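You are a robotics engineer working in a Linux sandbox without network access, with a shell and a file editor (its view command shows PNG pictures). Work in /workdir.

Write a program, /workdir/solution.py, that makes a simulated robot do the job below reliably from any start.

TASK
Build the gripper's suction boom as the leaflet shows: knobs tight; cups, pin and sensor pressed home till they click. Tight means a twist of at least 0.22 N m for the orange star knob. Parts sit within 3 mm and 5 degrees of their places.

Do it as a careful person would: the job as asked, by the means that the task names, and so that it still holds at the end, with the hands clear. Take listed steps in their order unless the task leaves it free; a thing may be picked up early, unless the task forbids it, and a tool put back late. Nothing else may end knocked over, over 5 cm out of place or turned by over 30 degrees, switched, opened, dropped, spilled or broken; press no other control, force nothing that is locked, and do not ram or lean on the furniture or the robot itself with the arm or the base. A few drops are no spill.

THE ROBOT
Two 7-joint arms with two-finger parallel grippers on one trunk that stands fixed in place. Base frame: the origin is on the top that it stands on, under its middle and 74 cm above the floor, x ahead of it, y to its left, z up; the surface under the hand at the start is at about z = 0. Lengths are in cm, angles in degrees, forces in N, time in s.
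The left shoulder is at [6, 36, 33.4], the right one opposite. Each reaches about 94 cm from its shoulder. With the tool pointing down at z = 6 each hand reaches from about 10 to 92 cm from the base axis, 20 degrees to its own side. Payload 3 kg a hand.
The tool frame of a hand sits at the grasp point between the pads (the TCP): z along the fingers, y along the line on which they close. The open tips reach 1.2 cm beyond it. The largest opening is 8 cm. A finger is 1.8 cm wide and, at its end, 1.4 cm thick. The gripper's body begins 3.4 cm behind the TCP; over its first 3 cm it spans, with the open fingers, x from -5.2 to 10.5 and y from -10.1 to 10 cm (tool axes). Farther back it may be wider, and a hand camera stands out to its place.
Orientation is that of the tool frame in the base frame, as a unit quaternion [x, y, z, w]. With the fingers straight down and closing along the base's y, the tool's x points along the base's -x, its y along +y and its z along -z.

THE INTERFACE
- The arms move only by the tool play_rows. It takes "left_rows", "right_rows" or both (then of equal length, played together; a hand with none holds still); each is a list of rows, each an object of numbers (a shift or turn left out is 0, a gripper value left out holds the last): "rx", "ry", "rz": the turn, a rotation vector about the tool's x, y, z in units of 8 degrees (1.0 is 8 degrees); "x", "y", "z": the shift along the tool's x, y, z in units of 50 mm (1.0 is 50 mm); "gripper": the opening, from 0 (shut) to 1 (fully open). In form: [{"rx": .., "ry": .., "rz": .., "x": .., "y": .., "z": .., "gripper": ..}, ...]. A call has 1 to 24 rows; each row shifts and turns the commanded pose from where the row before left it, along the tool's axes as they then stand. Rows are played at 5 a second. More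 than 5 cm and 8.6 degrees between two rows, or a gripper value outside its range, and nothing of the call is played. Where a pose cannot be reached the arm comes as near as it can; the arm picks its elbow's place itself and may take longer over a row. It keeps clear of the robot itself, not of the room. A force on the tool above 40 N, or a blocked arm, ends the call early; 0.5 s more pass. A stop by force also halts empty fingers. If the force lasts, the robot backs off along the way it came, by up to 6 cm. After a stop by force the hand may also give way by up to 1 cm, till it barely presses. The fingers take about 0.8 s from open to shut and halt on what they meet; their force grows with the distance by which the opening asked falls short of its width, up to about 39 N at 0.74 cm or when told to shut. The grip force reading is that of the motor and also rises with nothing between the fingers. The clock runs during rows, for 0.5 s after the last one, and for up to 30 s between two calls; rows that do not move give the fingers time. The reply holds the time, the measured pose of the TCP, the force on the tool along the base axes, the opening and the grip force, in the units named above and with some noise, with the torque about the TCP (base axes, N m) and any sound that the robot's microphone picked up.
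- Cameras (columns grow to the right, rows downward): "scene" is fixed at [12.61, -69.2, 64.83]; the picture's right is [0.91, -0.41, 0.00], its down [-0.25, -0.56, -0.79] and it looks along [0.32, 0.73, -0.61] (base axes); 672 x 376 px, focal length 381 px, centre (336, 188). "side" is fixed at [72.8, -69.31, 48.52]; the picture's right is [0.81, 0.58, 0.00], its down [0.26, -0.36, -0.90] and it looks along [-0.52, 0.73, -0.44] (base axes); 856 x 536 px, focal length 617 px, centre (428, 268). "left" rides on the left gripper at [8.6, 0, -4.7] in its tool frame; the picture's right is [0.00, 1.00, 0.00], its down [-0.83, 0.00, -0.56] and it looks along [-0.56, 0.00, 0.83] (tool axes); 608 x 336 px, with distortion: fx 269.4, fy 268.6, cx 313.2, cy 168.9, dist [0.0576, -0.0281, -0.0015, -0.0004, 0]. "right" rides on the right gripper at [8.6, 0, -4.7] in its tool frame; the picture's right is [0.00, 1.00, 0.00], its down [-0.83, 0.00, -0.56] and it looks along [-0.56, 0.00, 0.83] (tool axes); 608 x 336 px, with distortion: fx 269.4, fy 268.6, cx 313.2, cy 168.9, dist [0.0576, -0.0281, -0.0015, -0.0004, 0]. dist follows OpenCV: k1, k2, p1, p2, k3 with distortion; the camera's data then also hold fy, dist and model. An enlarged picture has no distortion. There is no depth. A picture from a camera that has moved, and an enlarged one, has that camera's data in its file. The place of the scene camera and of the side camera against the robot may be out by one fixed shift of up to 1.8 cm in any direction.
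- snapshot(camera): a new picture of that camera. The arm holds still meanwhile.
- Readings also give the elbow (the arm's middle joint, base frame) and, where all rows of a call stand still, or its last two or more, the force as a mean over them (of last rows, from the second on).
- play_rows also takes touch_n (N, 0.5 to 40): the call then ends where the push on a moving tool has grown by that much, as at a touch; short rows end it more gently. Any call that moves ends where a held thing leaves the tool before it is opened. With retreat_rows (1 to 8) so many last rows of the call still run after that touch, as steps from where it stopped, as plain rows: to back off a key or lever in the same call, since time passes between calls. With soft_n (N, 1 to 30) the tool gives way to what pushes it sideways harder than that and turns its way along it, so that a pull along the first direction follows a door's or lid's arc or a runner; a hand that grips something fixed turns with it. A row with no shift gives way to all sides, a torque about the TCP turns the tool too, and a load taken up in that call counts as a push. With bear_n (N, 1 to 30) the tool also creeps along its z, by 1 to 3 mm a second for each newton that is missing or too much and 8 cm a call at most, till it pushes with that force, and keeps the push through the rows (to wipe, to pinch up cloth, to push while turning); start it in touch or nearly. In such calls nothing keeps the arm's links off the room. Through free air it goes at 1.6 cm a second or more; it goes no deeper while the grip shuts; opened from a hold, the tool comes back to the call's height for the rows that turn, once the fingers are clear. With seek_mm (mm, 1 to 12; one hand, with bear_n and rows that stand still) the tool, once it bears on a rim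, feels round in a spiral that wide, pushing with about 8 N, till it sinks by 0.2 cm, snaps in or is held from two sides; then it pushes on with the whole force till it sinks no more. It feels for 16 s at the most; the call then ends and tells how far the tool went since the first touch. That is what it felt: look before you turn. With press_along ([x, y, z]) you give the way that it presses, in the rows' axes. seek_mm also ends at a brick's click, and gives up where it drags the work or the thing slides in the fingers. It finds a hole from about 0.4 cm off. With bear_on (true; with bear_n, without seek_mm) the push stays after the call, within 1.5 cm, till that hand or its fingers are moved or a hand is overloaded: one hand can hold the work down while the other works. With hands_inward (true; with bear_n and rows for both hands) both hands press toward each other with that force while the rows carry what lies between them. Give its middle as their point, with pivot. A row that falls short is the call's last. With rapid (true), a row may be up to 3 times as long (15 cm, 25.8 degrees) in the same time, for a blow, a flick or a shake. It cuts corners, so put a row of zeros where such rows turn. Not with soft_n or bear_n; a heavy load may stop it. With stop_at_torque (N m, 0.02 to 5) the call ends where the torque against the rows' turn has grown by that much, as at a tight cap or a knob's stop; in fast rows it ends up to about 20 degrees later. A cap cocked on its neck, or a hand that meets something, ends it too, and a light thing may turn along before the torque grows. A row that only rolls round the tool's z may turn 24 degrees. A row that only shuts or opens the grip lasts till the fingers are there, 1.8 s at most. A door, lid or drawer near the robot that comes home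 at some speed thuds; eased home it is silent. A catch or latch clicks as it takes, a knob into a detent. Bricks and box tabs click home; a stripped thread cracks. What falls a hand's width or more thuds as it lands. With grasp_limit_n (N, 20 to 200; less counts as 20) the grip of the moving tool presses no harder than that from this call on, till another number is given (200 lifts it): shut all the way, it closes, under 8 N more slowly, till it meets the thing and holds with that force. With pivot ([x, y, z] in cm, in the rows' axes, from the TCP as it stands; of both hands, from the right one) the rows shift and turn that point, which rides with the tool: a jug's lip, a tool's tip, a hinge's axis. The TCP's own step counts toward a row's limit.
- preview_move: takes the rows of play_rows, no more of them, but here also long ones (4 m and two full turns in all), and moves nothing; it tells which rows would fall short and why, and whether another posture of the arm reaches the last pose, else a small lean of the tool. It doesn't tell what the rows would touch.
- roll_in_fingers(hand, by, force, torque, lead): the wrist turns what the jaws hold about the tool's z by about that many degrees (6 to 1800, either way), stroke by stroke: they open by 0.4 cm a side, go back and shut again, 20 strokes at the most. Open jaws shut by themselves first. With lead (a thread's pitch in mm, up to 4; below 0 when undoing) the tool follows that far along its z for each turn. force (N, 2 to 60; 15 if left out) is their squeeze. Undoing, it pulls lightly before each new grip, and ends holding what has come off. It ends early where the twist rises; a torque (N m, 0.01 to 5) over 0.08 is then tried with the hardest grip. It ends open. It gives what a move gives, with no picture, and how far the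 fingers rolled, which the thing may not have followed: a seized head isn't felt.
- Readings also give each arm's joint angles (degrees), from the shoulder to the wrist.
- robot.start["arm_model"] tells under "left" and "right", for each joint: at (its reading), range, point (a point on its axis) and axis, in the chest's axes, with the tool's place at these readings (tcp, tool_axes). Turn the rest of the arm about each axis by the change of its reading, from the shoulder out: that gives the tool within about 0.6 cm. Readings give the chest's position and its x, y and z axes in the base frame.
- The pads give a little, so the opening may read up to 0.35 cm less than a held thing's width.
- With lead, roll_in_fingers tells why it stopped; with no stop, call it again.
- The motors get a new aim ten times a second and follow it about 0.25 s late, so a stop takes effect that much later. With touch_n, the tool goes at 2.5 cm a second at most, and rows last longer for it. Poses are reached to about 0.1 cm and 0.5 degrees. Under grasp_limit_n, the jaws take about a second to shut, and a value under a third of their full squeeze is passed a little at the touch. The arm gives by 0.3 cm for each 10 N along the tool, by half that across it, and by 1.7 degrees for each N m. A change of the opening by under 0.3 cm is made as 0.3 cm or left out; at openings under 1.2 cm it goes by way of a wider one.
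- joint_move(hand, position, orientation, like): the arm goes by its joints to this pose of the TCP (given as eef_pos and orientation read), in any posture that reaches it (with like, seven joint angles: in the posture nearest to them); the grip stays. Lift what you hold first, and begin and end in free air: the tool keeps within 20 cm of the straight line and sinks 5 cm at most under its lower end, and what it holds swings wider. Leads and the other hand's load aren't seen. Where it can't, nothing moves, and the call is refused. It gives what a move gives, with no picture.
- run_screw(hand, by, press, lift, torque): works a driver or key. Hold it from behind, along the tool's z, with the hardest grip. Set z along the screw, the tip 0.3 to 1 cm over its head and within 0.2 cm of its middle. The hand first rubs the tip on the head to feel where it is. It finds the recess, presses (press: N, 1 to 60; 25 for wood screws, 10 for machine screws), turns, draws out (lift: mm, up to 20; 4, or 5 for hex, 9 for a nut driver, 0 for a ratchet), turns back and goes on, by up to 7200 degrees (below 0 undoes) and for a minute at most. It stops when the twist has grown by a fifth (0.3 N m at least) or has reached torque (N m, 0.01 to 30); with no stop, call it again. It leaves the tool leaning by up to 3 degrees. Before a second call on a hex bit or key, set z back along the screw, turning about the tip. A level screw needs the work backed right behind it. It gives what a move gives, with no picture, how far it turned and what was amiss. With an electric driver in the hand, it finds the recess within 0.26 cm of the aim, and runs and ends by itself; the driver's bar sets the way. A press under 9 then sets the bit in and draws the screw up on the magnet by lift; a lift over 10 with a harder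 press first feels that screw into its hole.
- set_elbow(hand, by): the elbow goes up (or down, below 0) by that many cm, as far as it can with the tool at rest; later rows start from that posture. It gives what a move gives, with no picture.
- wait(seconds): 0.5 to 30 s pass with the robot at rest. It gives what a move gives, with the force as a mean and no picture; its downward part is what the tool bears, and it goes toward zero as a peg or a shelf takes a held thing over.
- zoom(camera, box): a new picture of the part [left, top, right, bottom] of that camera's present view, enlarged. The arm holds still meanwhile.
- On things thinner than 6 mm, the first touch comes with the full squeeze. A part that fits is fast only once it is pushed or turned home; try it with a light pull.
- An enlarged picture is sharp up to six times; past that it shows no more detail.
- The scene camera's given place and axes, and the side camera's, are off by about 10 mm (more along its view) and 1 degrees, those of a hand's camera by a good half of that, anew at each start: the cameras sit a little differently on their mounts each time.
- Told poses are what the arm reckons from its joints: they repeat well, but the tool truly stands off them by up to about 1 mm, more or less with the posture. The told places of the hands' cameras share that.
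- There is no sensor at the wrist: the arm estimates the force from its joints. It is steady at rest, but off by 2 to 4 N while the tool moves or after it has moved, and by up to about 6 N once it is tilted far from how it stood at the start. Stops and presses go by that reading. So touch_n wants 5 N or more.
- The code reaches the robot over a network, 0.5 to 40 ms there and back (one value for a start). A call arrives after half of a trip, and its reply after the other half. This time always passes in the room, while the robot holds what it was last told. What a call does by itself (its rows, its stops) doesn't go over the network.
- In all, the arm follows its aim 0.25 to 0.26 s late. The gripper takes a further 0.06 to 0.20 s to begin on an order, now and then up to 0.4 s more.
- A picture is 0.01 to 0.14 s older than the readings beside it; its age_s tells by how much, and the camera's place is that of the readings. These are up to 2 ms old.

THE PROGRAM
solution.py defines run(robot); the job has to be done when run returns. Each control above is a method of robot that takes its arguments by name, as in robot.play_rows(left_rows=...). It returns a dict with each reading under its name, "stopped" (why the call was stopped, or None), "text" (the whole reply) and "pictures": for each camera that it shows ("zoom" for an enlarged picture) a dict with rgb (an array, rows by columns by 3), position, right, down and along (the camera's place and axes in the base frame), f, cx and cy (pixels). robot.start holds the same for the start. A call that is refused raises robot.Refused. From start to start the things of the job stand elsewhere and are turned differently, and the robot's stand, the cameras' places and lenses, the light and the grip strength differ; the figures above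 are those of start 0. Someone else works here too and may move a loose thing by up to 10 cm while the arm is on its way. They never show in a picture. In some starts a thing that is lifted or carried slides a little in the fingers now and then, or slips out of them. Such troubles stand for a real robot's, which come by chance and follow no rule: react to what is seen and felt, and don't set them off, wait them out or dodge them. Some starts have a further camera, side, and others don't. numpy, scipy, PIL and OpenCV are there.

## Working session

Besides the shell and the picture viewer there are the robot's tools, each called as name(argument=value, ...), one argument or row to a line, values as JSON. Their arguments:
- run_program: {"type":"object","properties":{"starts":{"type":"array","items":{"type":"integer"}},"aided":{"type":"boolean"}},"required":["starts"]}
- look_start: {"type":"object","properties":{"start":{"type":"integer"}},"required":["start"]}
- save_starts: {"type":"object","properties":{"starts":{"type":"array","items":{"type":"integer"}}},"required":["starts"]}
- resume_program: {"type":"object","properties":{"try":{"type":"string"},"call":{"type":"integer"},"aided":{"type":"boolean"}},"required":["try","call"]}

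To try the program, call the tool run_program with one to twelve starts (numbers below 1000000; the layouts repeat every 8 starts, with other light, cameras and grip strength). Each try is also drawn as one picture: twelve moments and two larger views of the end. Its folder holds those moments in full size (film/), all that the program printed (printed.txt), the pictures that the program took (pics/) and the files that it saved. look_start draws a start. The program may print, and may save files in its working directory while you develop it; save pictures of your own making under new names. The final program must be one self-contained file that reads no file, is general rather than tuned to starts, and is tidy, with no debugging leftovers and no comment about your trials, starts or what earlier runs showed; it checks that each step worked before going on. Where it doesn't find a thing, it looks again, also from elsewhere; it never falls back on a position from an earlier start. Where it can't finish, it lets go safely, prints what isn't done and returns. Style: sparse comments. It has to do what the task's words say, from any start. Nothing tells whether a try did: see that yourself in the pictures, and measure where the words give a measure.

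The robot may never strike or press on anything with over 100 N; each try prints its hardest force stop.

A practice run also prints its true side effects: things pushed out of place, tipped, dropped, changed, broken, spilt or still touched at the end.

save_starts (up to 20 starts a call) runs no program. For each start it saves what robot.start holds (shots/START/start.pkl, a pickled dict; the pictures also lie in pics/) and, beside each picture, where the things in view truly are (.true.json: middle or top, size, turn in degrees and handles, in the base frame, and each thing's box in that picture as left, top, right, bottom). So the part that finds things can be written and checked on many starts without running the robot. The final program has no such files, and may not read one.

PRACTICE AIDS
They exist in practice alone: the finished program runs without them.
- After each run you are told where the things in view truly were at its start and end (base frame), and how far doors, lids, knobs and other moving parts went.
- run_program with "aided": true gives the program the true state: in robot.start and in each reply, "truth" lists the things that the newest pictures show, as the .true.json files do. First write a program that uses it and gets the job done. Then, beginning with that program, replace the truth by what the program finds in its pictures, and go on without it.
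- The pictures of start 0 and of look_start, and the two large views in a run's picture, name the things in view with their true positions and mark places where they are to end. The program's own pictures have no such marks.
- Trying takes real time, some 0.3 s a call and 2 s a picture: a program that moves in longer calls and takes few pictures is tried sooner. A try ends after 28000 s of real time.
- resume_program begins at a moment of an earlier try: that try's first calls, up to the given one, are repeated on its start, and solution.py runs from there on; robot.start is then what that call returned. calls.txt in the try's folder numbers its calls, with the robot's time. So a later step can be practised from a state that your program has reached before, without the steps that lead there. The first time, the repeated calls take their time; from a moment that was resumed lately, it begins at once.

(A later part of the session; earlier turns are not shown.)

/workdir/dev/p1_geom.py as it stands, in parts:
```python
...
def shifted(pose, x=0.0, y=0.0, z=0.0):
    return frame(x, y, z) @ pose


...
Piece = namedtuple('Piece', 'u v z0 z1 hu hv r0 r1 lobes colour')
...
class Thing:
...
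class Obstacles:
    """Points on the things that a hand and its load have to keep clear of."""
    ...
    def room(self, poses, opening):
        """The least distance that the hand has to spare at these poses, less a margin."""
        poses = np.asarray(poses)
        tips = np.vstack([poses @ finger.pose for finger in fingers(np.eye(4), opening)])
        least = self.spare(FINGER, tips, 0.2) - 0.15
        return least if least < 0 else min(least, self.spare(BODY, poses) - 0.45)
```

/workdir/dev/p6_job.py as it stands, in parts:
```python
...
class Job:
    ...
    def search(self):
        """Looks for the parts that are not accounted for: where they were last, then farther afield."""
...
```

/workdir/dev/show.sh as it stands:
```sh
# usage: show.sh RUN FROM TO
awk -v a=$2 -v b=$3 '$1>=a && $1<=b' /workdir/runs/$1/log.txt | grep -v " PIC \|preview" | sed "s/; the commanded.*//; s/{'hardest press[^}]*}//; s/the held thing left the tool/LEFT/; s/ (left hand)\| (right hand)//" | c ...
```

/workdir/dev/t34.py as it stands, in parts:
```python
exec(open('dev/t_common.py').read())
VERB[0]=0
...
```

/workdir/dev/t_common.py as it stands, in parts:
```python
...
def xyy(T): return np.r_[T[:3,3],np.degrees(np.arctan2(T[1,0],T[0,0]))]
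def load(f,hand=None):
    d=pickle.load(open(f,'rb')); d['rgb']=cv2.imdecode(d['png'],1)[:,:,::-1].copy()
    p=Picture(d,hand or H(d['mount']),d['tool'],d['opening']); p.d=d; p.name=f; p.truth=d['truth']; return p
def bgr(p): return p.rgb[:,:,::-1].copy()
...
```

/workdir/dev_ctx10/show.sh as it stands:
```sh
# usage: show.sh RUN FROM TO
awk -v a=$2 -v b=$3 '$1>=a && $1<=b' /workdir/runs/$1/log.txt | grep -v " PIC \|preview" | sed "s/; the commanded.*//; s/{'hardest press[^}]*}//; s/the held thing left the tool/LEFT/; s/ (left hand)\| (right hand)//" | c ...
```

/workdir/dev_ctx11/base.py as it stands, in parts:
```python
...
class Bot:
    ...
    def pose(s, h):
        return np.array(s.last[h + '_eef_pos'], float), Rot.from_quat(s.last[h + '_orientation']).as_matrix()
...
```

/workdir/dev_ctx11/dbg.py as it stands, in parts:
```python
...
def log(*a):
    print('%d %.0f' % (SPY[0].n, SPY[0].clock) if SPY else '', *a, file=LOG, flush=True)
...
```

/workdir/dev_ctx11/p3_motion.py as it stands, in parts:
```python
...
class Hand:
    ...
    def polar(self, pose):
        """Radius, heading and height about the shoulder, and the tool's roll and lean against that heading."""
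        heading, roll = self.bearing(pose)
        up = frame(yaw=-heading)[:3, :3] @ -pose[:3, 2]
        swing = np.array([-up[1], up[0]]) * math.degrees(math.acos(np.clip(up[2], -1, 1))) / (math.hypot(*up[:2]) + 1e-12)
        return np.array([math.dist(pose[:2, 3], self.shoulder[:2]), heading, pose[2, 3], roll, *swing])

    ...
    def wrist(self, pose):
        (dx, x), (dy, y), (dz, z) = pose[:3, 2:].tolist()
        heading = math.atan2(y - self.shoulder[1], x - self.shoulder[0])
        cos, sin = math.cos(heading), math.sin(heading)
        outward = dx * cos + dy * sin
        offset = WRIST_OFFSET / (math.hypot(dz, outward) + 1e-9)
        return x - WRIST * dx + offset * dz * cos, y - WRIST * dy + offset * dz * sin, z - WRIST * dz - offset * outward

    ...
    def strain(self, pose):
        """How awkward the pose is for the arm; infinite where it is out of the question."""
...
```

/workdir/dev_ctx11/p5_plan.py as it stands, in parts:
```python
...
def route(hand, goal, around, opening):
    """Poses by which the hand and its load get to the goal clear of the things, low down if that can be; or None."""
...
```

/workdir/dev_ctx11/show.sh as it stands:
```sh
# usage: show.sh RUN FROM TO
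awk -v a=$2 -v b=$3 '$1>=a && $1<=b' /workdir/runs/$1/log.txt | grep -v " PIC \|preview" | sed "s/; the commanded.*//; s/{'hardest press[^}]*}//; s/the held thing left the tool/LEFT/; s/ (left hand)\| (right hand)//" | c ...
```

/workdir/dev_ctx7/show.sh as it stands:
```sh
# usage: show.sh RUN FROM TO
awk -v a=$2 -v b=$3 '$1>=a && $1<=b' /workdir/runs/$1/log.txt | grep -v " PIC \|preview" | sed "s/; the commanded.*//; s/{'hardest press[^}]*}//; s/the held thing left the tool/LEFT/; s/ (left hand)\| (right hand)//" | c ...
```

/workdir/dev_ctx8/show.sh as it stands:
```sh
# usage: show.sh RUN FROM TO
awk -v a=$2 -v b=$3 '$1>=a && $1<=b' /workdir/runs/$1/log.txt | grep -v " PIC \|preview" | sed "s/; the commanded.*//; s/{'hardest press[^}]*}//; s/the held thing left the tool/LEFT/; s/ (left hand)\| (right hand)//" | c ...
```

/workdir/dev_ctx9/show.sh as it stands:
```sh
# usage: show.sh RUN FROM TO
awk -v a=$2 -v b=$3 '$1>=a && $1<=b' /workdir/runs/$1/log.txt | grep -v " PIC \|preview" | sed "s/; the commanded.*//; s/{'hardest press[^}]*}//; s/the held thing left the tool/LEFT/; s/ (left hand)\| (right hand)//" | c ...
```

```bash
cd /workdir; sh dev/show.sh 041_start65 745 765 220; cat dev/x10.py dev/x13.py
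```

```text
745 1147    r 3 {'grasp_limit_n': 24} [24.93, 23.48, 10.61] yaw -165 lean 0 F [-1.3, 2.3, -0.2] Tz 0.06 op 3.0 21.9 E [ 18 -15  56] sw -12 q3 20  
746 1149    r 4  [24.9, 23.5, 10.59] yaw 165 lean 0 F [-0.4, 2.8, -1.5] Tz 0.14 op 3.0 22.6 E [ 17 -15  56] sw -9 q3 15  
747 1150    r 4  [24.92, 23.52, 10.58] yaw 135 lean 0 F [-1.8, 1.5, 0.2] Tz 0.24 op 3.0 22.0 E [ 15 -14  56] sw -6 q3 10  
748 1151    r 4  [24.94, 23.53, 10.57] yaw 105 lean 0 F [-0.4, 1.7, 3.1] Tz 0.17 op 3.0 21.9 E [ 14 -14  56] sw -2 q3 3  
749 1153    r 4  [24.97, 23.54, 10.54] yaw 75 lean 0 F [-0.9, 1.4, 1.1] Tz -0.08 op 3.0 21.6 E [ 13 -14  56] sw 1 q3 -2  
750 1154    r 4  [24.99, 23.52, 10.52] yaw 45 lean 0 F [-1.9, 1.1, 1.0] Tz 0.18 op 3.0 21.5 E [ 11 -13  56] sw 5 q3 -8  
751 1155    r 4  [25.0, 23.5, 10.51] yaw 15 lean 0 F [-1.5, 1.5, -0.1] Tz 0.08 op 3.0 22.0 E [ 10 -13  56] sw 8 q3 -13  
751 1155 STROKE 1776.0 3.0 3.0
752 1157    r 3  [24.99, 23.45, 10.5] yaw 15 lean 0 F [-2.2, -1.5, 0.0] Tz 0.16 op 4.2 0.0 E [ 10 -13  56] sw 8 q3 -13  
753 1162    r 24  [24.94, 23.43, 10.53] yaw -165 lean 0 F [-1.2, -1.4, -0.8] Tz -0.12 op 4.2 0.1 E [ 18 -15  56] sw -13 q3 20  
754 1164    r 3 {'grasp_limit_n': 24} [24.94, 23.49, 10.54] yaw -165 lean 0 F [-1.6, 1.8, -1.1] Tz -0.04 op 3.0 21.4 E [ 18 -15  56] sw -13 q3 20  
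755 1165    r 4  [24.94, 23.51, 10.53] yaw 165 lean 0 F [-1.3, 2.8, 0.5] Tz 0.21 op 3.0 21.5 E [ 17 -15  56] sw -10 q3 16  
756 1166    r 4  [24.95, 23.52, 10.52] yaw 135 lean 0 F [-1.1, 1.1, -0.1] Tz 0.15 op 3.0 22.2 E [ 15 -14  56] sw -6 q3 9  
757 1168    r 4  [24.98, 23.46, 10.52] yaw 106 lean 0 F [-1.1, -0.2, 0.6] Tz 0.64 op 3.06 24.1 E [ 14 -14  56] sw -3 q3 4  
758 1170    r 4  [24.95, 23.47, 10.51] yaw 75 lean 0 F [-0.5, -1.4, 0.4] Tz 0.3 op 3.31 24.6 E [ 13 -14  56] sw 1 q3 -3  
758 1170 TIGHT 1896.0 0.31000000000000005
759 1171    r 3  [24.95, 23.47, 10.5] yaw 75 lean 0 F [-0.1, -1.8, 0.4] Tz 0.09 op 4.12 0.0 E [ 13 -14  56] sw 1 q3 -3  
760 1173    r 6  [24.93, 23.43, 15.51] yaw 75 lean 0 F [-0.9, -2.6, 0.0] Tz -0.03 op 4.12 0.0 E [ 12 -16  58] sw 1 q3 -2  
761 1173 CONFIRM knob [-0.03 -0.02 -0.  ] [ 0.56  1.   17.7 ]
761 1173     truth err [-0.02 -0.02 -0.  ] yaw -23.3 tilt 0 vs 0.0
761 1173 NO ROUTE 0 d0761.pkl
761 1173 TROUBLE no free way for the right hand
761 1173 NO ROUTE 0 d0761.pkl
761 1173 TROUBLE no free way for the right hand
761 1173 NO ROUTE 0 d0761.pkl
761 1173 TROUBLE no free way for the right hand
761 1173 NO ROUTE 0 d0761.pkl
761 1173 TROUBLE no free way for the right hand
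761 1173 NO ROUTE 0 d0761.pkl
761 1173 TROUBLE no free way for the right hand
761 1173 NO ROUTE 0 d0761.pkl
761 1173 TROUBLE no free way for the right hand
761 1173 NO ROUTE 0 d0761.pkl
761 1173 TROUBLE no free way for the right hand
761 1173 NO ROUTE 0 d0761.pkl
761 1173 TROUBLE no free way for the right hand
761 1173 NO ROUTE 0 d0761.pkl
761 1173 TROUBLE no free way for the right hand
761 1173 NO ROUTE 0 d0761.pkl
761 1173 TROUBLE no free way for the right hand
761 1173 NO ROUTE 0 d0761.pkl
761 1173 TROUBLE no free way for the right hand
761 1173 NO ROUTE 0 d0761.pkl
761 1173 TROUBLE no free way for the right hand
761 1173 NO ROUTE 0 d0761.pkl
761 1173 TROUBLE no free way for the right hand
761 1173 NO ROUTE 0 d0761.pkl
761 1173 TROUBLE no free way for the right hand
761 1173 NO ROUTE 0 d0761.pkl
761 1173 TROUBLE no free way for the right hand
761 1173 NO ROUTE 0 d0761.pkl
761 1173 TROUBLE no free way for the right hand
761 1173 NO ROUTE 0 d0761.pkl
761 1173 TROUBLE no free way for the right hand
761 1173 NO ROUTE 0 d0761.pkl
761 1173 TROUBLE no free way for the right hand
761 1173 NO ROUTE 0 d0761.pkl
761 1173 TROUBLE no free way for the right hand
761 1173 NO ROUTE 0 d0761.pkl
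761 1173 TROUBLE no free way for the right hand
761 1173 NO ROUTE 0 d0761.pkl
761 1173 TROUBLE no free way for the right hand
761 1173 NO ROUTE 0 d0761.pkl
761 1173 TROUBLE no free way for the right hand
761 1173 NO ROUTE 0 d0761.pkl
761 1173 TROUBLE no free way for the right hand
761 1173 NO ROUTE 0 d0761.pkl
761 1173 TROUBLE no free way for the right hand
761 1173 NO ROUTE 0 d0761.pkl
761 1173 TROUBLE no free way for the right hand
761 1173 NO ROUTE 0 d0761.pkl
761 1173 TROUBLE no free way for the right hand
761 1173 NO ROUTE 0 d0761.pkl
761 1173 TROUBLE no free way for the right hand
761 1173 NO ROUTE 0 d0761.pkl
761 1173 TROUBLE no free way for the right hand
761 1173 NO ROUTE 0 d0761.pkl
761 1173 TROUBLE no free way for the right hand
761 1173 NO ROUTE 0 d0761.pkl
761 1173 TROUBLE no free way for the right hand
761 1173 NO ROUTE 0 d0761.pkl
761 1173 TROUBLE no free way for the right hand
761 1173 NO ROUTE 0 d0761.pkl
761 1173 TROUBLE no free way for the right hand
761 1173 NO ROUTE 0 d0761.pkl
761 1173 TROUBLE no free way for the right hand
761 1173 NO ROUTE 0 d0761.pkl
761 1173 TROUBLE no free way for the right hand
761 1173 NO ROUTE 0 d0761.pkl
761 1173 TROUBLE no free way for the right hand
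761 1173 NO ROUTE 0 d0761.pkl
761 1173 TROUBLE no free way for the right hand
761 1173 NO ROUTE 0 d0761.pkl
761 1173 TROUBLE no free way for the right hand
761 1173 NO ROUTE 0 d0761.pkl
761 1173 TROUBLE no free way for the right hand
761 1173 NO ROUTE 0 d0761.pkl
761 1173 TROUBLE no free way for the right hand
761 1173 NO ROUTE 0 d0761.pkl
761 1173 TROUBLE no free way for the right hand
761 1173 NO ROUTE 0 d0761.pkl
761 1173 TROUBLE no free way for the right hand
761 1173 NO ROUTE 0 d0761.pkl
761 1173 TROUBLE no free way for the right hand
761 1173 NO ROUTE 0 d0761.pkl
761 1173 TROUBLE no free way for the right hand
761 1173 NO ROUTE 0 d0761.pkl
761 1173 TROUBLE no free way for the right hand
761 1173 NO ROUTE 0 d0761.pkl
761 1173 TROUBLE no free way for the right hand
761 1173 Traceback (most recent call last):
763 1204    l 3  [36.03, 35.98, 61.87] yaw -0 lean 0 F [-0.5, -0.8, -0.9] Tz 0.03 op 0.2 0.0 E [-6 42 63] sw 13 q3 -10  
763 1204 NO ROUTE 0 d0763.pkl
764 1208    r 20 {'touch_n': 10} [24.95, 23.41, 24.97] yaw 75 lean 0 F [0.1, -1.6, -1.8] Tz -0.15 op 4.12 0.2 E [ 11 -19  61] sw 0 q3 -2  
764 1208 END 151.239760934

# drop harness: lets go 1..7 s after a lift
class Drop:
    due = None; rng = None; chance = {}; count = 0
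_getattr = Spy.__getattr__
def _ga(s, name):
    f = _getattr(s, name)
    if name != 'play_rows': return f
    def g(**k):
        side = 'left' if 'left_rows' in k else 'right'; rows = k[side + '_rows']
        if any(r.get('gripper', 0) > 0 for r in rows): Drop.due = None
        if Drop.due is None or 'touch_n' in k or 'bear_n' in k: return f(**k)
        n = max(0, int(Drop.due / 0.2))
        if n >= len(rows):
            Drop.due -= 0.2 * len(rows) + 0.7; return f(**k)
        Drop.due = None; rows = [dict(r) for r in rows[:n + 1]]
        rows[-1]['gripper'] = min(1, s.op[side] / 8 + 0.12); Drop.count += 1
        f(**{side + '_rows': rows + [{}]}); r = dict(f(**{side + '_rows': [{'gripper': 0}, {}]}))
        log('FORCED DROP', r[side + '_eef_pos']); r['stopped'] = 'the held thing left the tool'
        return r
    return g
Spy.__getattr__ = _ga
_note = Job.note_hold
def note_hold(self, plan):
    _note(self, plan); SPY[0].op = {plan.hand.side: plan.hand.opening}
    if Drop.rng is None: Drop.rng = np.random.default_rng(int(abs(self.hands[0].told_mount[0, 3] + self.hands[0].mount[0, 3]) * 1e4))
    if Drop.rng.random() < Drop.chance(plan.part.kind): Drop.due = Drop.rng.uniform(0.8, 6.5)
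Job.note_hold = note_hold
Drop.chance = staticmethod(lambda kind: 0.16 if Drop.count < 4 else 0)
Drop.chance = staticmethod(lambda kind: {'pin': 0.7, 'sensor': 0.6, 'cup': 0.15}.get(kind, 0) * (Drop.count < 6))
```

```bash
cd /workdir; sh dev/show.sh 041_start57 1315 1345 220;  sh dev/show.sh 041_start57 1349 1360 220; sh dev/show.sh 041_start57 1388 1400 220; sh dev/show.sh 041_start57 1420 1432 220; sh dev/show.sh 041_start57 1461 1474 220; ls runs/041_start57 | grep -v '^p[0-9]' | head; ls runs/041_start57/p14[6-7]*
```

```text
1315 2004 PLAN cup right mount 0.41 [ 0.   2.5  4.1 90.   0.   0.   0.   0. ] mount 0 lean 0 0 [0. 0. 1.] [20.04 12.6  11.6  28.71  0.  ]
1317 2007    r 10  [37.94, -12.06, 9.34] yaw 90 lean 0 F [0.6, -0.1, 0.5] Tz -0.06 op 6.31 0.1 E [ 15 -30  64] sw -1 q3 6  
1318 2007 LAST [0.02 0.05] [ 0.37  0.87 47.52]
1318 2007     truth err [ 0.03  0.06 -0.05]  tilt 0 vs 0.0
1319 2009    r 1  [38.02, -11.97, 9.31] yaw 90 lean 0 F [0.8, -0.4, 0.7] Tz -0.08 op 6.31 0.0 E [ 15 -29  64] sw -1 q3 6  
1320 2012    r 13 {'touch_n': 8} [37.95, -11.95, 3.25] yaw 90 lean 0 F [0.7, 1.6, 0.0] Tz 0.14 op 6.31 0.2 E [ 20 -26  61] sw -1 q3 1  
1321 2013    r 2  [37.97, -11.93, 3.28] yaw 90 lean 0 F [0.7, 1.7, -0.1] Tz 0.14 op 6.31 0.1 E [ 20 -26  61] sw -1 q3 1  
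1322 2015    r 3 {'grasp_limit_n': 200} [38.0, -11.92, 3.29] yaw 90 lean 0 F [0.6, 1.4, -0.2] Tz 0.05 op 3.97 40.2 E [ 20 -26  61] sw -1 q3 1  
1323 2015     truth err [ 0.03  0.05 -0.05]  tilt 0 vs 0.0
1323 2015 NOTE cup [-0.02  0.13  0.  ] [ 0.3   0.83 53.82]
1323 2015     truth err [ 0.01  0.19 -0.05]  tilt 0 vs 0.0
1324 2016    r 5  [37.96, -11.97, 4.82] yaw 90 lean 0 F [1.2, 1.9, -1.8] Tz -0.21 op 4.05 39.7 E [ 19 -27  62] sw -1 q3 2  
1325 2018    r 4  [37.97, -11.99, 9.35] yaw 90 lean 0 F [0.7, 0.7, 0.6] Tz 0.01 op 4.05 40.1 E [ 15 -29  64] sw -0 q3 3  
1327 2022    r 20  [20.01, 12.52, 16.57] yaw 119 lean 0 F [0.5, 0.8, -1.0] Tz 0.04 op 4.05 40.3 E [ 11 -24  64] sw -4 q3 23  
1328 2024    r 3  [20.1, 12.57, 16.66] yaw 119 lean 0 F [0.2, 1.3, -1.2] Tz -0.07 op 4.05 39.9 E [ 11 -25  63] sw -4 q3 22  
1329 2024 HOLD cup [ 0.54  0.72 72.  ] [-0.06  0.01  0.03] [-0.18  0.34  0.  ] [ 0.55  0.72 72.  ]
1329 2024     truth err [-0.04  0.16  0.02]  tilt 1 vs 0.6
1330 2026    r 3 {'touch_n': 10} [20.09, 12.55, 15.56] yaw 119 lean 0 F [0.4, -0.1, -0.9] Tz 0.1 op 4.05 39.9 E [ 12 -24  63] sw -4 q3 22  
1331 2028    r 22 {'touch_n': 6.0} [20.09, 12.61, 14.81] yaw 119 lean 0 F [0.7, 0.7, -0.3] Tz 0.13 op 4.05 40.2 E [ 12 -23  63] sw -5 q3 22 stopped in row 11: TOUCH 
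1331 2028 HEIGHT cup 0 0.72
1332 2030    r 3  [20.07, 12.62, 14.77] yaw 119 lean 0 F [-2.0, 1.0, 5.2] Tz 0.15 op 4.05 40.2 E [ 12 -23  63] sw -5 q3 22  
1333 2031    r 4  [20.03, 12.57, 14.33] yaw 119 lean 0 F [-0.4, 3.0, 1.4] Tz 0.1 op 4.05 40.0 E [ 12 -23  63] sw -5 q3 22  
1334 2032    r 4  [20.05, 12.6, 14.23] yaw 119 lean 0 F [-0.9, 2.0, 7.4] Tz 0.09 op 4.05 39.7 E [ 12 -23  63] sw -5 q3 22  
1335 2034    r 4  [20.05, 12.63, 14.22] yaw 119 lean 0 F [-1.9, -1.0, 15.0] Tz 0.09 op 4.05 40.2 E [ 12 -23  63] sw -5 q3 22  
1336 2035    r 4  [19.98, 12.63, 14.11] yaw 119 lean 0 F [-3.4, -2.0, 20.8] Tz 0.03 op 4.05 39.9 E [ 12 -23  63] sw -5 q3 22  {'heard': 'snap'}
1337 2036    r 4  [19.98, 12.62, 14.11] yaw 119 lean 0 F [1.7, 5.8, 2.2] Tz 0.07 op 4.05 40.6 E [ 12 -23  63] sw -5 q3 22  
1338 2038    r 3  [19.98, 12.63, 14.1] yaw 119 lean 0 F [1.6, 1.1, 1.1] Tz 0.06 op 6.35 0.1 E [ 12 -23  63] sw -5 q3 22  
1339 2040    r 6  [20.01, 12.49, 18.99] yaw 119 lean 0 F [1.1, 0.9, -0.1] Tz -0.12 op 6.35 0.1 E [ 10 -26  64] sw -2 q3 24  
1340 2040 CONFIRM cup [-0.03 -0.    0.06] [ 0.42  0.87 52.02]
1340 2040     truth err [ 0.04 -0.   -0.05]  tilt 0 vs 0.0
1343 2043    r 7  [26.39, 5.94, 21.32] yaw 105 lean 34 F [2.5, 0.8, -0.2] Tz -0.15 op 6.35 0.1 E [ 12 -23  63] sw -4 q3 20  
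1344 2043 EXAMINE arm [24.94  1.56  5.2  -0.76  0.  ] -> [25.    1.54  5.2  -0.6   0.  ] [ 0.4   0.91 43.68]
1344 2043     truth err [ 0.    0.02 -0.05] yaw 0.4 tilt 0 vs 0.0
1349 2045 PLAN cup right mount 0.14 [  0.    2.5   4.1 135.    0.    0.    0.    0. ] mount 0 lean 0 0 [0. 0. 1.] [ 30.     1.49  11.6  -30.6    0.  ]
1351 2048    r 10  [37.97, -4.03, 9.26] yaw 135 lean 0 F [0.2, 2.4, 1.6] Tz 0.1 op 6.35 0.0 E [ 18 -28  63] sw -5 q3 18  
1352 2048 LAST [-0.04  0.06] [ 0.4   0.93 47.52]
1352 2048     truth err [-0.04  0.06 -0.05]  tilt 0 vs 0.0
1353 2050    r 1  [37.97, -3.96, 9.26] yaw 135 lean 0 F [0.3, 2.6, 1.3] Tz 0.08 op 6.35 0.1 E [ 18 -28  63] sw -5 q3 18  
1354 2053    r 12 {'touch_n': 8} [37.97, -3.93, 3.24] yaw 135 lean 0 F [0.5, 1.7, 1.8] Tz 0.04 op 6.35 0.1 E [ 22 -25  59] sw -7 q3 12  
1355 2054    r 2  [37.97, -3.92, 3.27] yaw 135 lean 0 F [0.5, 1.8, 1.8] Tz 0.04 op 6.35 0.0 E [ 22 -25  59] sw -7 q3 12  
1356 2056    r 3 {'grasp_limit_n': 200} [37.96, -3.92, 3.26] yaw 135 lean 0 F [0.5, 1.6, 2.1] Tz 0.04 op 4.05 39.8 E [ 22 -25  59] sw -7 q3 12  
1357 2056     truth err [-0.03  0.06 -0.05]  tilt 0 vs 0.0
1357 2056 NOTE cup [-0.07  0.07  0.  ] [ 0.25  0.71 56.52]
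1357 2056     truth err [-0.1   0.14 -0.05]  tilt 0 vs 0.0
1358 2058    r 5  [38.0, -3.93, 4.83] yaw 135 lean 0 F [0.3, 1.0, 0.3] Tz -0.17 op 4.05 39.8 E [ 21 -26  60] sw -7 q3 14  
1359 2059    r 4  [38.0, -3.96, 9.26] yaw 135 lean 0 F [1.3, 0.8, -1.6] Tz -0.16 op 4.05 39.6 E [ 18 -28  62] sw -5 q3 19  
1388 2107 PLAN cup left stage 20.37 [0.   0.   4.16 0.   0.   0.   0.   0.04] carry [   0.     -0.      2.2  -127.28    0.   -127.28] lean 24 24 [0. 0. 1.] [ 37.39  56.03   1.05 180.    66.  ]
1390 2114    l 4  [32.61, 8.49, 7.95] yaw 8 lean 24 F [2.2, -1.5, 0.9] Tz 0.24 op 6.38 0.1 E [19 29 63] sw 4 q3 24  
1391 2114 LAST [-0.01  0.02] [ 0.46  0.93 54.72]
1391 2114     truth err [-0.17  0.02 -0.02]  tilt 66 vs 66.0
1392 2116    l 1  [32.61, 8.49, 7.95] yaw 8 lean 24 F [2.0, -1.3, 0.9] Tz 0.27 op 6.38 0.0 E [19 29 63] sw 4 q3 24  
1393 2119    l 13 {'touch_n': 8} [32.6, 8.43, 1.89] yaw 8 lean 24 F [2.4, -0.7, 1.4] Tz 0.31 op 6.38 0.0 E [24 27 59] sw 7 q3 22  
1394 2120    l 2  [32.61, 8.43, 1.91] yaw 8 lean 24 F [2.3, -0.7, 1.3] Tz 0.32 op 6.38 0.1 E [24 27 59] sw 7 q3 22  
1395 2122    l 3 {'grasp_limit_n': 200} [32.61, 8.43, 1.92] yaw 8 lean 24 F [2.4, -0.9, 1.5] Tz 0.32 op 2.7 38.7 E [24 27 59] sw 7 q3 22  
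1396 2122     truth err [-0.07 -0.09  0.08]  tilt 66 vs 66.0
1396 2122 NOTE cup [0.02 0.01 0.  ] [ 0.05  0.72 20.7 ]
1396 2122     truth err [-0.07 -0.09  0.08]  tilt 66 vs 66.0
1397 2124    l 5  [32.57, 8.38, 3.42] yaw 8 lean 24 F [1.5, -1.4, 0.3] Tz 0.06 op 2.68 39.2 E [23 28 60] sw 6 q3 23  
1398 2125    l 4  [32.6, 8.45, 7.98] yaw 8 lean 24 F [1.9, -2.0, 0.8] Tz 0.0 op 2.68 38.7 E [19 29 63] sw 4 q3 24  
1400 2130    l 24  [39.19, 49.91, 13.15] yaw 1 lean 21 F [2.1, -1.8, 0.3] Tz 0.19 op 2.7 39.3 E [14 39 65] sw 0 q3 -6  
1420 2173 PLAN cup left stage 4.7 [0.  0.  5.  0.  0.  0.  0.  0.2] carry [  0.     0.     3.8  158.93   0.    84.5 ] lean 10 57 [0. 0. 1.] [  39.11   56.     -0.03 -150.      1.  ]
1422 2182    l 12  [34.03, 54.99, 8.58] yaw 12 lean 10 F [0.0, -1.5, -0.2] Tz 0.36 op 7.18 0.2 E [15 39 65] sw -5 q3 -7  
1423 2182 LAST [0.05 0.09] [ 0.44  0.99 26.28]
1423 2182     truth err [ 0.03 -0.05  0.08]  tilt 66 vs 66.0
1424 2184    l 1  [34.03, 54.98, 8.58] yaw 12 lean 10 F [0.1, -1.6, 0.0] Tz 0.37 op 7.18 0.1 E [15 39 65] sw -5 q3 -7  
1425 2187    l 12 {'touch_n': 8} [34.04, 54.95, 2.58] yaw 12 lean 10 F [-0.5, -1.9, 0.7] Tz 0.26 op 7.18 0.0 E [23 42 60] sw -9 q3 -1  
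1426 2188    l 2  [34.03, 54.97, 2.61] yaw 12 lean 10 F [-0.5, -1.9, 0.8] Tz 0.26 op 7.18 0.0 E [23 42 60] sw -9 q3 -1  
1427 2190    l 3 {'grasp_limit_n': 200} [34.02, 54.95, 2.65] yaw 11 lean 10 F [-0.5, -2.0, 1.4] Tz 0.16 op 3.19 37.5 E [23 42 60] sw -9 q3 -1  
1428 2190     truth err [-0.24 -0.13  0.08]  tilt 66 vs 66.0
1428 2190 NOTE cup [-0.06 -0.02  0.  ] [0.03 0.92 7.74]
1428 2190     truth err [-0.24 -0.13  0.08]  tilt 66 vs 66.0
1429 2192    l 5  [34.03, 54.93, 4.14] yaw 11 lean 10 F [0.1, -2.1, -0.1] Tz 0.15 op 3.19 37.7 E [22 42 62] sw -8 q3 3  
1430 2193    l 4  [33.97, 54.93, 8.68] yaw 12 lean 10 F [0.2, -1.5, -0.2] Tz 0.06 op 3.19 37.2 E [15 40 65] sw -4 q3 -1  
1432 2197    l 16  [39.18, 56.02, 6.74] yaw 29 lean 57 F [1.9, -0.8, 0.4] Tz 0.26 op 3.19 38.0 E [29 46 54] sw -8 q3 -12  
1461 2245 PLAN cup left mount 0.03 [  0.    2.5   4.1 135.    0.    0.    0.    0. ] mount 0 lean 0 0 [0. 0. 1.] [ 29.98   1.49  11.6  119.33   0.  ]
1462 2247    l 0 JM [42.83, 53.76, 12.67] yaw -30 lean 34 F [1.4, -1.6, 0.4] Tz 0.11 op 7.2 0.1 E [20 37 63] sw -4 q3 -26  
1463 2248    l 0 JM [42.83, 53.75, 12.62] yaw -30 lean 34 F [1.0, -1.2, 0.4] Tz 0.1 op 7.2 0.0 E [20 38 63] sw -3 q3 -18  
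1464 2248    l 0 JM [42.83, 53.74, 12.6] yaw -30 lean 34 F [1.3, -1.4, 0.7] Tz 0.1 op 7.2 0.1 E [20 39 63] sw -1 q3 -12  
1465 2249    l 0 JM [42.85, 53.73, 12.61] yaw -30 lean 34 F [1.4, -1.7, 0.3] Tz 0.1 op 7.2 0.0 E [20 40 63] sw 1 q3 -2  
1465 2249 SWING 4 [ 18.  13. -34. 139. -20.  56. -32.] [-15.  11.  -2. 138. -28.  59. -26.]
1467 2252    l 10  [39.27, 55.98, 8.46] yaw -20 lean 0 F [1.8, -2.5, 0.1] Tz 0.21 op 6.31 0.0 E [16 42 64] sw -0 q3 -3  
1468 2252 LAST [ 0.03 -0.05] [ 0.54  0.99 48.6 ]
1468 2252     truth err [ 0.09 -0.01 -0.1 ]  tilt 0 vs 0.0
1469 2254    l 1  [39.28, 55.98, 8.47] yaw -20 lean 0 F [1.9, -2.4, 0.1] Tz 0.21 op 6.31 0.2 E [16 42 64] sw -0 q3 -3  
1470 2257    l 13 {'touch_n': 8} [39.3, 56.03, 2.48] yaw -20 lean 0 F [0.9, -1.0, 0.3] Tz 0.26 op 6.31 0.1 E [22 45 61] sw -1 q3 -0  
1471 2258    l 2  [39.29, 56.02, 2.45] yaw -20 lean 0 F [0.6, -1.3, 0.2] Tz 0.26 op 6.31 0.1 E [22 45 61] sw -1 q3 -0  
1472 2260    l 3 {'grasp_limit_n': 200} [39.29, 56.02, 2.43] yaw -20 lean 0 F [0.5, -1.3, 0.2] Tz 0.27 op 2.66 37.3 E [22 45 61] sw -1 q3 -0  
1473 2261    l 3  [39.29, 56.02, 2.43] yaw -20 lean 0 F [0.6, -1.1, -0.4] Tz 0.26 op 6.25 0.1 E [22 45 61] sw -1 q3 -0  
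1474 2263    l 8  [39.23, 56.03, 8.41] yaw -20 lean 0 F [0.9, -1.4, -0.4] Tz 0.14 op 6.25 0.2 E [16 42 64] sw -0 q3 -2  
1474 2263 TROUBLE the cup was not gripped
calls.txt
film
film.png
log.txt
pics
printed.txt
solution.py
runs/041_start57/p1460.pkl
runs/041_start57/p1468.pkl
runs/041_start57/p1479.pkl
```

```bash
cd /workdir; cat > dev/t35.py <<'E'
import glob,re,collections
rows=[]
for f in sorted(glob.glob('runs/0[234]*_start*/log.txt')):
    L=open(f).read().split('\n'); plan=None
    for l in L:
        if ' PLAN ' in l: plan=l if ' PLAN cup' in l else None
        elif plan and "grasp_limit_n': 200" in l:
            m=re.search(r'\[([-\d., ]+)\] yaw (\S+) lean (\d+).* op (\S+) (\S+)',l)
            p=plan.split()
            g=[float(x) for x in re.search(r'\[([^\]]*)\]',plan).group(1).split()]
            rows.append((f.split('/')[1],p[0],p[4],p[5],g[1],g[2],g[4],eval('['+m.group(1)+']')[2],m.group(3),float(m.group(4)))); plan=None
c=collections.Counter()
for r in rows:
    if r[4]==2.5 and r[7]>3: c[(r[2],r[6],round(r[9],1))]+=1
    elif not r[0].startswith('041_start57') or int(r[1])<1510: print(r)
print(sorted(c.items()))
E
python dev/t35.py | cut -c1-1500 | head -90
```

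```text
Traceback (most recent call last):
  File "/workdir/dev/t35.py", line 11, in <module>
    rows.append((f.split('/')[1],p[0],p[4],p[5],g[1],g[2],g[4],eval('['+m.group(1)+']')[2],m.group(3),float(m.group(4)))); plan=None
                                                          ~^^^
IndexError: list index out of range
```

```bash
cd /workdir; sed -i "s/^            rows.append/            if len(g)>4: rows.append/" dev/t35.py; python dev/t35.py | cut -c1-1500 | head -70
```

```text
('041_start57', '1388', 'left', 'stage', 0.0, 4.16, 0.0, 1.92, '24', 2.7)
('041_start57', '1420', 'left', 'stage', 0.0, 5.0, 0.0, 2.65, '10', 3.19)
('041_start57', '1461', 'left', 'mount', 2.5, 4.1, 0.0, 2.43, '0', 2.66)
('041_start57', '1502', 'left', 'mount', 2.5, 4.1, 0.0, 2.44, '0', 2.64)
('041_start64', '1176', 'right', 'mount', 2.5, 4.1, 0.0, 2.47, '0', 2.8)
('041_start64', '1267', 'right', 'mount', 2.5, 4.1, 0.0, 2.46, '0', 2.78)
('041_start64', '1293', 'right', 'mount', 2.5, 4.1, 0.0, 2.43, '0', 2.78)
('041_start64', '1320', 'right', 'mount', 2.5, 4.1, 0.0, 2.47, '0', 2.78)
('041_start64', '1346', 'right', 'mount', 2.5, 4.1, 0.0, 2.45, '0', 2.74)
('041_start64', '1372', 'right', 'mount', 2.5, 4.1, 12.0, 2.47, '12', 2.72)
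('041_start64', '1402', 'right', 'mount', 2.5, 4.1, 24.0, 2.4, '24', 2.75)
('041_start64', '1452', 'right', 'mount', 2.5, 4.1, -24.0, 2.48, '24', 2.74)
('041_start64', '1478', 'right', 'mount', 2.5, 4.1, 24.0, 2.44, '24', 2.75)
[(('left', 0.0, 4.0), 3), (('right', -12.0, 3.9), 7), (('right', 0.0, 3.9), 5), (('right', 0.0, 4.0), 54), (('right', 0.0, 4.1), 4), (('right', 12.0, 3.9), 4), (('right', 12.0, 4.0), 8)]
```

```bash
cd /workdir; cat > dev/t36.py <<'E'
exec(open('dev/t_common.py').read())
fs=sys.argv[2:]
ims=[]
for f in fs:
    p=load('runs/%s/p%04d.pkl'%(sys.argv[1],int(f))); im=bgr(p); im=cv2.resize(im,(608,336)); cv2.putText(im,f,(5,20),0,.7,(0,255,255),2); ims.append(im)
while len(ims)%2: ims.append(ims[0]*0)
cv2.imwrite('tmp/v.png',np.vstack([np.hstack(ims[k:k+2]) for k in range(0,len(ims),2)]))
E
export OMP_NUM_THREADS=1 OPENBLAS_NUM_THREADS=1; python dev/t36.py 041_start57 1357 1396 1428 1468
```

```text
(no output)
```

View /workdir/tmp/v.png

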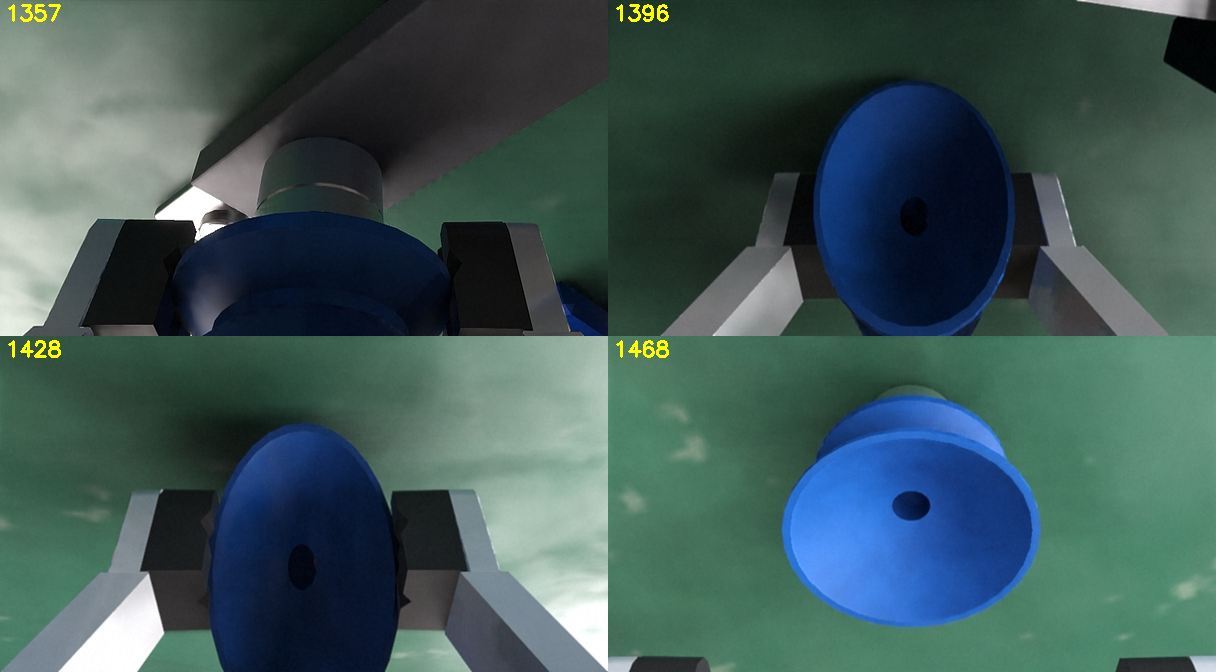

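```bash
cd /workdir; cat > dev/t37.py <<'E'
exec(open('dev/t_common.py').read()); exec(open('dev/p5_plan.py').read())
def dump(x): return ''
def unplain(v):
    if isinstance(v,tuple) and len(v)==4 and v[0]=='T': return Thing(v[1],v[2],tuple(Piece(*q) for q in v[3]))
    return [unplain(w) for w in v] if isinstance(v,list) else v
class R:
    Refused=Exception
    start=pickle.load(open(sorted(glob.glob('shots/*/start.pkl'))[0],'rb'))
    def preview_move(s,**k): return {'text':''}
def get(f):
    side,start,goal,load,things,opening=unplain(pickle.load(open(f,'rb')))
    h=Hand(R(),side); h.aim=start; h.load=load; h.reply=dict(h.reply); h.reply[side+'_opening']=opening
    fence=[t for t in things if t.kind=='fence'][0]
    if side=='left': h.elbow_limit=fence.pose[1,3]-9
    return h,start,goal,Obstacles(things),opening
if __name__=='__main__':
  for f in sys.argv[1:]:
    h,start,goal,around,opening=get(f)
    print(f,h.side,h.load and h.load.kind)
    for n,p in (('start',start),('goal',goal)): print(n,xyy(p),h.polar(p),h.strain(p),h.room(around,[p],opening),h.wrist(p),math.dist(h.wrist(p),h.neighbour),math.dist(h.wrist(p),h.shoulder))
    for z in (2,4,6,10,15,20,30,40): p=shifted(start,z=z); print(z,h.strain(p),h.room(around,[p],opening),math.dist(h.wrist(p),h.neighbour),math.dist(h.wrist(p),h.shoulder))
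    t=time.time(); r=route(h,goal,around,opening); print('route',r and len(r),time.time()-t)
E
export OMP_NUM_THREADS=1 OPENBLAS_NUM_THREADS=1; python dev/t37.py runs/041_start65/d0761.pkl runs/041_start65/d0763.pkl runs/041_start64/d1530.pkl; sh dev/show.sh 041_start64 1495 1535 220 | head -50; grep -m5 '^15[12][0-9] .*preview' runs/041_start64/log.txt
```

```text
runs/041_start65/d0761.pkl right None
start [  24.967   23.474   15.496 -105.265] [62.415 72.309 15.496  2.427 -0.039  0.069] 0.316013984002161 -0.4449951171875 (22.287163855811553, 15.117822252086635, 36.20661367920522) 23.631301775481422 53.71314783074675
goal [ 35.99 -35.99  62.   180.  ] [29.99  0.   62.    0.   -0.   -0.  ] 0.09 2.05 (27.190000008800002, -35.99, 82.7) 86.61708953995709 53.651842469508395
2 0.316013984002161 -1.3416015625 23.95046718376684 53.85432855959189
4 0.316013984002161 -1.3416015625 24.42972232829332 54.0691701371613
6 0.316013984002161 -1.3416015625 25.059884033138186 54.356799151882704
10 0.316013984002161 -1.3416015625 26.727714028475685 55.145575737966126
15 0.316013984002161 -1.3416015625 29.450582914095744 56.51549044522051
20 0.35853953064810185 -0.9001953125 32.715485183198496 58.28350364430627
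30 1.0468267320848657 2.0 40.32660715155919 62.87208498721803
40 1.9091527300330138 2.0 48.807453508048226 68.62092497353902
NO ROUTE 0 
route None 0.13115692138671875
runs/041_start65/d0763.pkl right None
start [  24.967   23.474   15.496 -105.265] [62.415 72.309 15.496  2.427 -0.039  0.069] 0.316013984002161 -0.4449951171875 (22.287163855811553, 15.117822252086635, 36.20661367920522) 23.631301775481422 53.71314783074675
goal [ 35.99 -35.99  62.   180.  ] [29.99  0.   62.    0.   -0.   -0.  ] 0.09 2.05 (27.190000008800002, -35.99, 82.7) 86.61708953995709 53.651842469508395
2 0.316013984002161 -1.3416015625 23.95046718376684 53.85432855959189
4 0.316013984002161 -1.3416015625 24.42972232829332 54.0691701371613
6 0.316013984002161 -1.3416015625 25.059884033138186 54.356799151882704
10 0.316013984002161 -1.3416015625 26.727714028475685 55.145575737966126
15 0.316013984002161 -1.3416015625 29.450582914095744 56.51549044522051
20 0.35853953064810185 -0.9001953125 32.715485183198496 58.28350364430627
30 1.0468267320848657 2.0 40.32660715155919 62.87208498721803
40 1.9091527300330138 2.0 48.807453508048226 68.62092497353902
NO ROUTE 0 
route None 0.13390469551086426
runs/041_start64/d1530.pkl right None
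start [ 48.794 -24.271  24.006 170.85 ] [ 44.369  15.315  24.006 -24.455  -9.888 -21.847] 0.13891042293897551 2.0 (32.61904533550122, -25.103526861936263, 39.61430909020881) 63.31683801698749 29.420780466297973
goal [  49.507  -19.898   15.318 -105.   ] [ 46.388  20.298  15.318  54.702 -27.749  19.646] 0.019403525445266554 2.0 (44.81275904152129, -11.561321996158224, 35.67520932758) 58.395389699922795 45.91646487621114
2 0.13891042293897551 2.0 63.54399430969277 29.90651366520236
4 0.13891042293897551 2.0 63.833035719689086 30.51584499842288
6 0.13891042293897551 2.0 64.18312617465698 31.24154337302506
10 0.13891042293897551 2.0 65.06234055330017 33.01012731042213
15 0.13891042293897551 2.0 66.48421804590693 35.731101241808446
20 0.13891042293897551 2.0 68.24363955767441 38.90700048647355
30 0.13891042293897551 2.0 72.67241926537166 46.23679128852508
40 0.13891042293897551 2.0 78.13684600549306 54.423589099422735
route 10 0.005950450897216797
1495 2397    r 0 JM [48.79, -24.3, 8.42] yaw -9 lean 24 F [0.4, -1.9, 1.1] Tz -0.03 op 6.26 0.0 E [ 19 -24  61] sw 13 q3 -34  
1496 2398    r 0 JM [48.77, -24.27, 8.45] yaw -9 lean 24 F [0.3, -2.0, 1.3] Tz -0.04 op 6.26 0.1 E [ 19 -24  61] sw 12 q3 -28  
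1497 2399    r 0 JM [48.78, -24.27, 8.45] yaw -9 lean 24 F [0.3, -2.3, 0.8] Tz -0.08 op 6.26 0.1 E [ 20 -25  61] sw 11 q3 -22  
1498 2400    r 0 JM [48.77, -24.28, 8.44] yaw -9 lean 24 F [0.3, -1.7, 1.1] Tz -0.03 op 6.26 0.0 E [ 20 -25  61] sw 10 q3 -17  
1499 2401    r 0 JM [48.78, -24.28, 8.45] yaw -9 lean 24 F [0.3, -1.1, 0.5] Tz -0.03 op 6.26 0.1 E [ 20 -25  61] sw 9 q3 -12  
1500 2402    r 0 JM [48.78, -24.27, 8.45] yaw -9 lean 24 F [0.2, -1.1, 0.8] Tz 0.05 op 6.26 0.1 E [ 21 -26  61] sw 9 q3 -8  
1501 2403    r 0 JM [48.77, -24.26, 8.44] yaw -9 lean 24 F [0.5, -1.2, 1.1] Tz 0.0 op 6.26 0.0 E [ 21 -26  61] sw 7 q3 -0  
1501 2403 SWING 14 [ 71.  27. -60. 154. -49. -16.  78.] [ 31.  19.   1. 152.  61. -18. -21.]
1503 2404    r 0 JM [48.73, -24.27, 8.4] yaw -9 lean 24 F [0.2, -0.8, 1.1] Tz -0.06 op 6.26 0.0 E [ 22 -27  60] sw 6 q3 5  
1503 2404 SWING 1 [ 33.  19.  -1. 152.  59. -18. -19.] [ 27.  19.   6. 151.  64. -19. -25.]
1504 2406    r 6  [48.83, -24.25, 24.02] yaw -9 lean 24 F [0.3, -0.1, 2.3] Tz -0.2 op 6.26 0.0 E [ 16 -32  64] sw 0 q3 26  
1530 2406 NO ROUTE 26 d1530.pkl
1510 2406   preview right hand would fall short: row 1, 2, 3, 4, 5, 6, 7, 8, 9, 10, 11, 12, 13, 14 (row 1: joint 6 at its end (1 is at the shoulder); short by 1.7 cm and 0.0 degrees; another
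1511 2406   preview right hand would fall short: row 1, 2, 3, 4, 5, 6, 7, 8, 9, 10, 11, 12, 13, 14 (row 1: joint 6 at its end (1 is at the shoulder); short by 1.7 cm and 0.0 degrees; another
1512 2406   preview right hand would fall short: row 1, 2, 3, 4, 5, 6, 7, 8, 9, 10, 11, 12, 13, 14 (row 1: joint 6 at its end (1 is at the shoulder); short by 1.7 cm and 0.0 degrees; another
1513 2406   preview right hand would fall short: row 1, 2, 3, 4, 5, 6, 7, 8, 9, 10, 11, 12, 13, 14, 15 (row 1: joint 6 at its end (1 is at the shoulder); short by 1.7 cm and 0.0 degrees; ano
1514 2406   preview right hand would fall short: row 1, 2, 3, 4, 5, 6, 7, 8, 9, 10, 11, 12, 13, 14 (row 1: joint 6 at its end (1 is at the shoulder); short by 0.7 cm and 7.0 degrees; another
```

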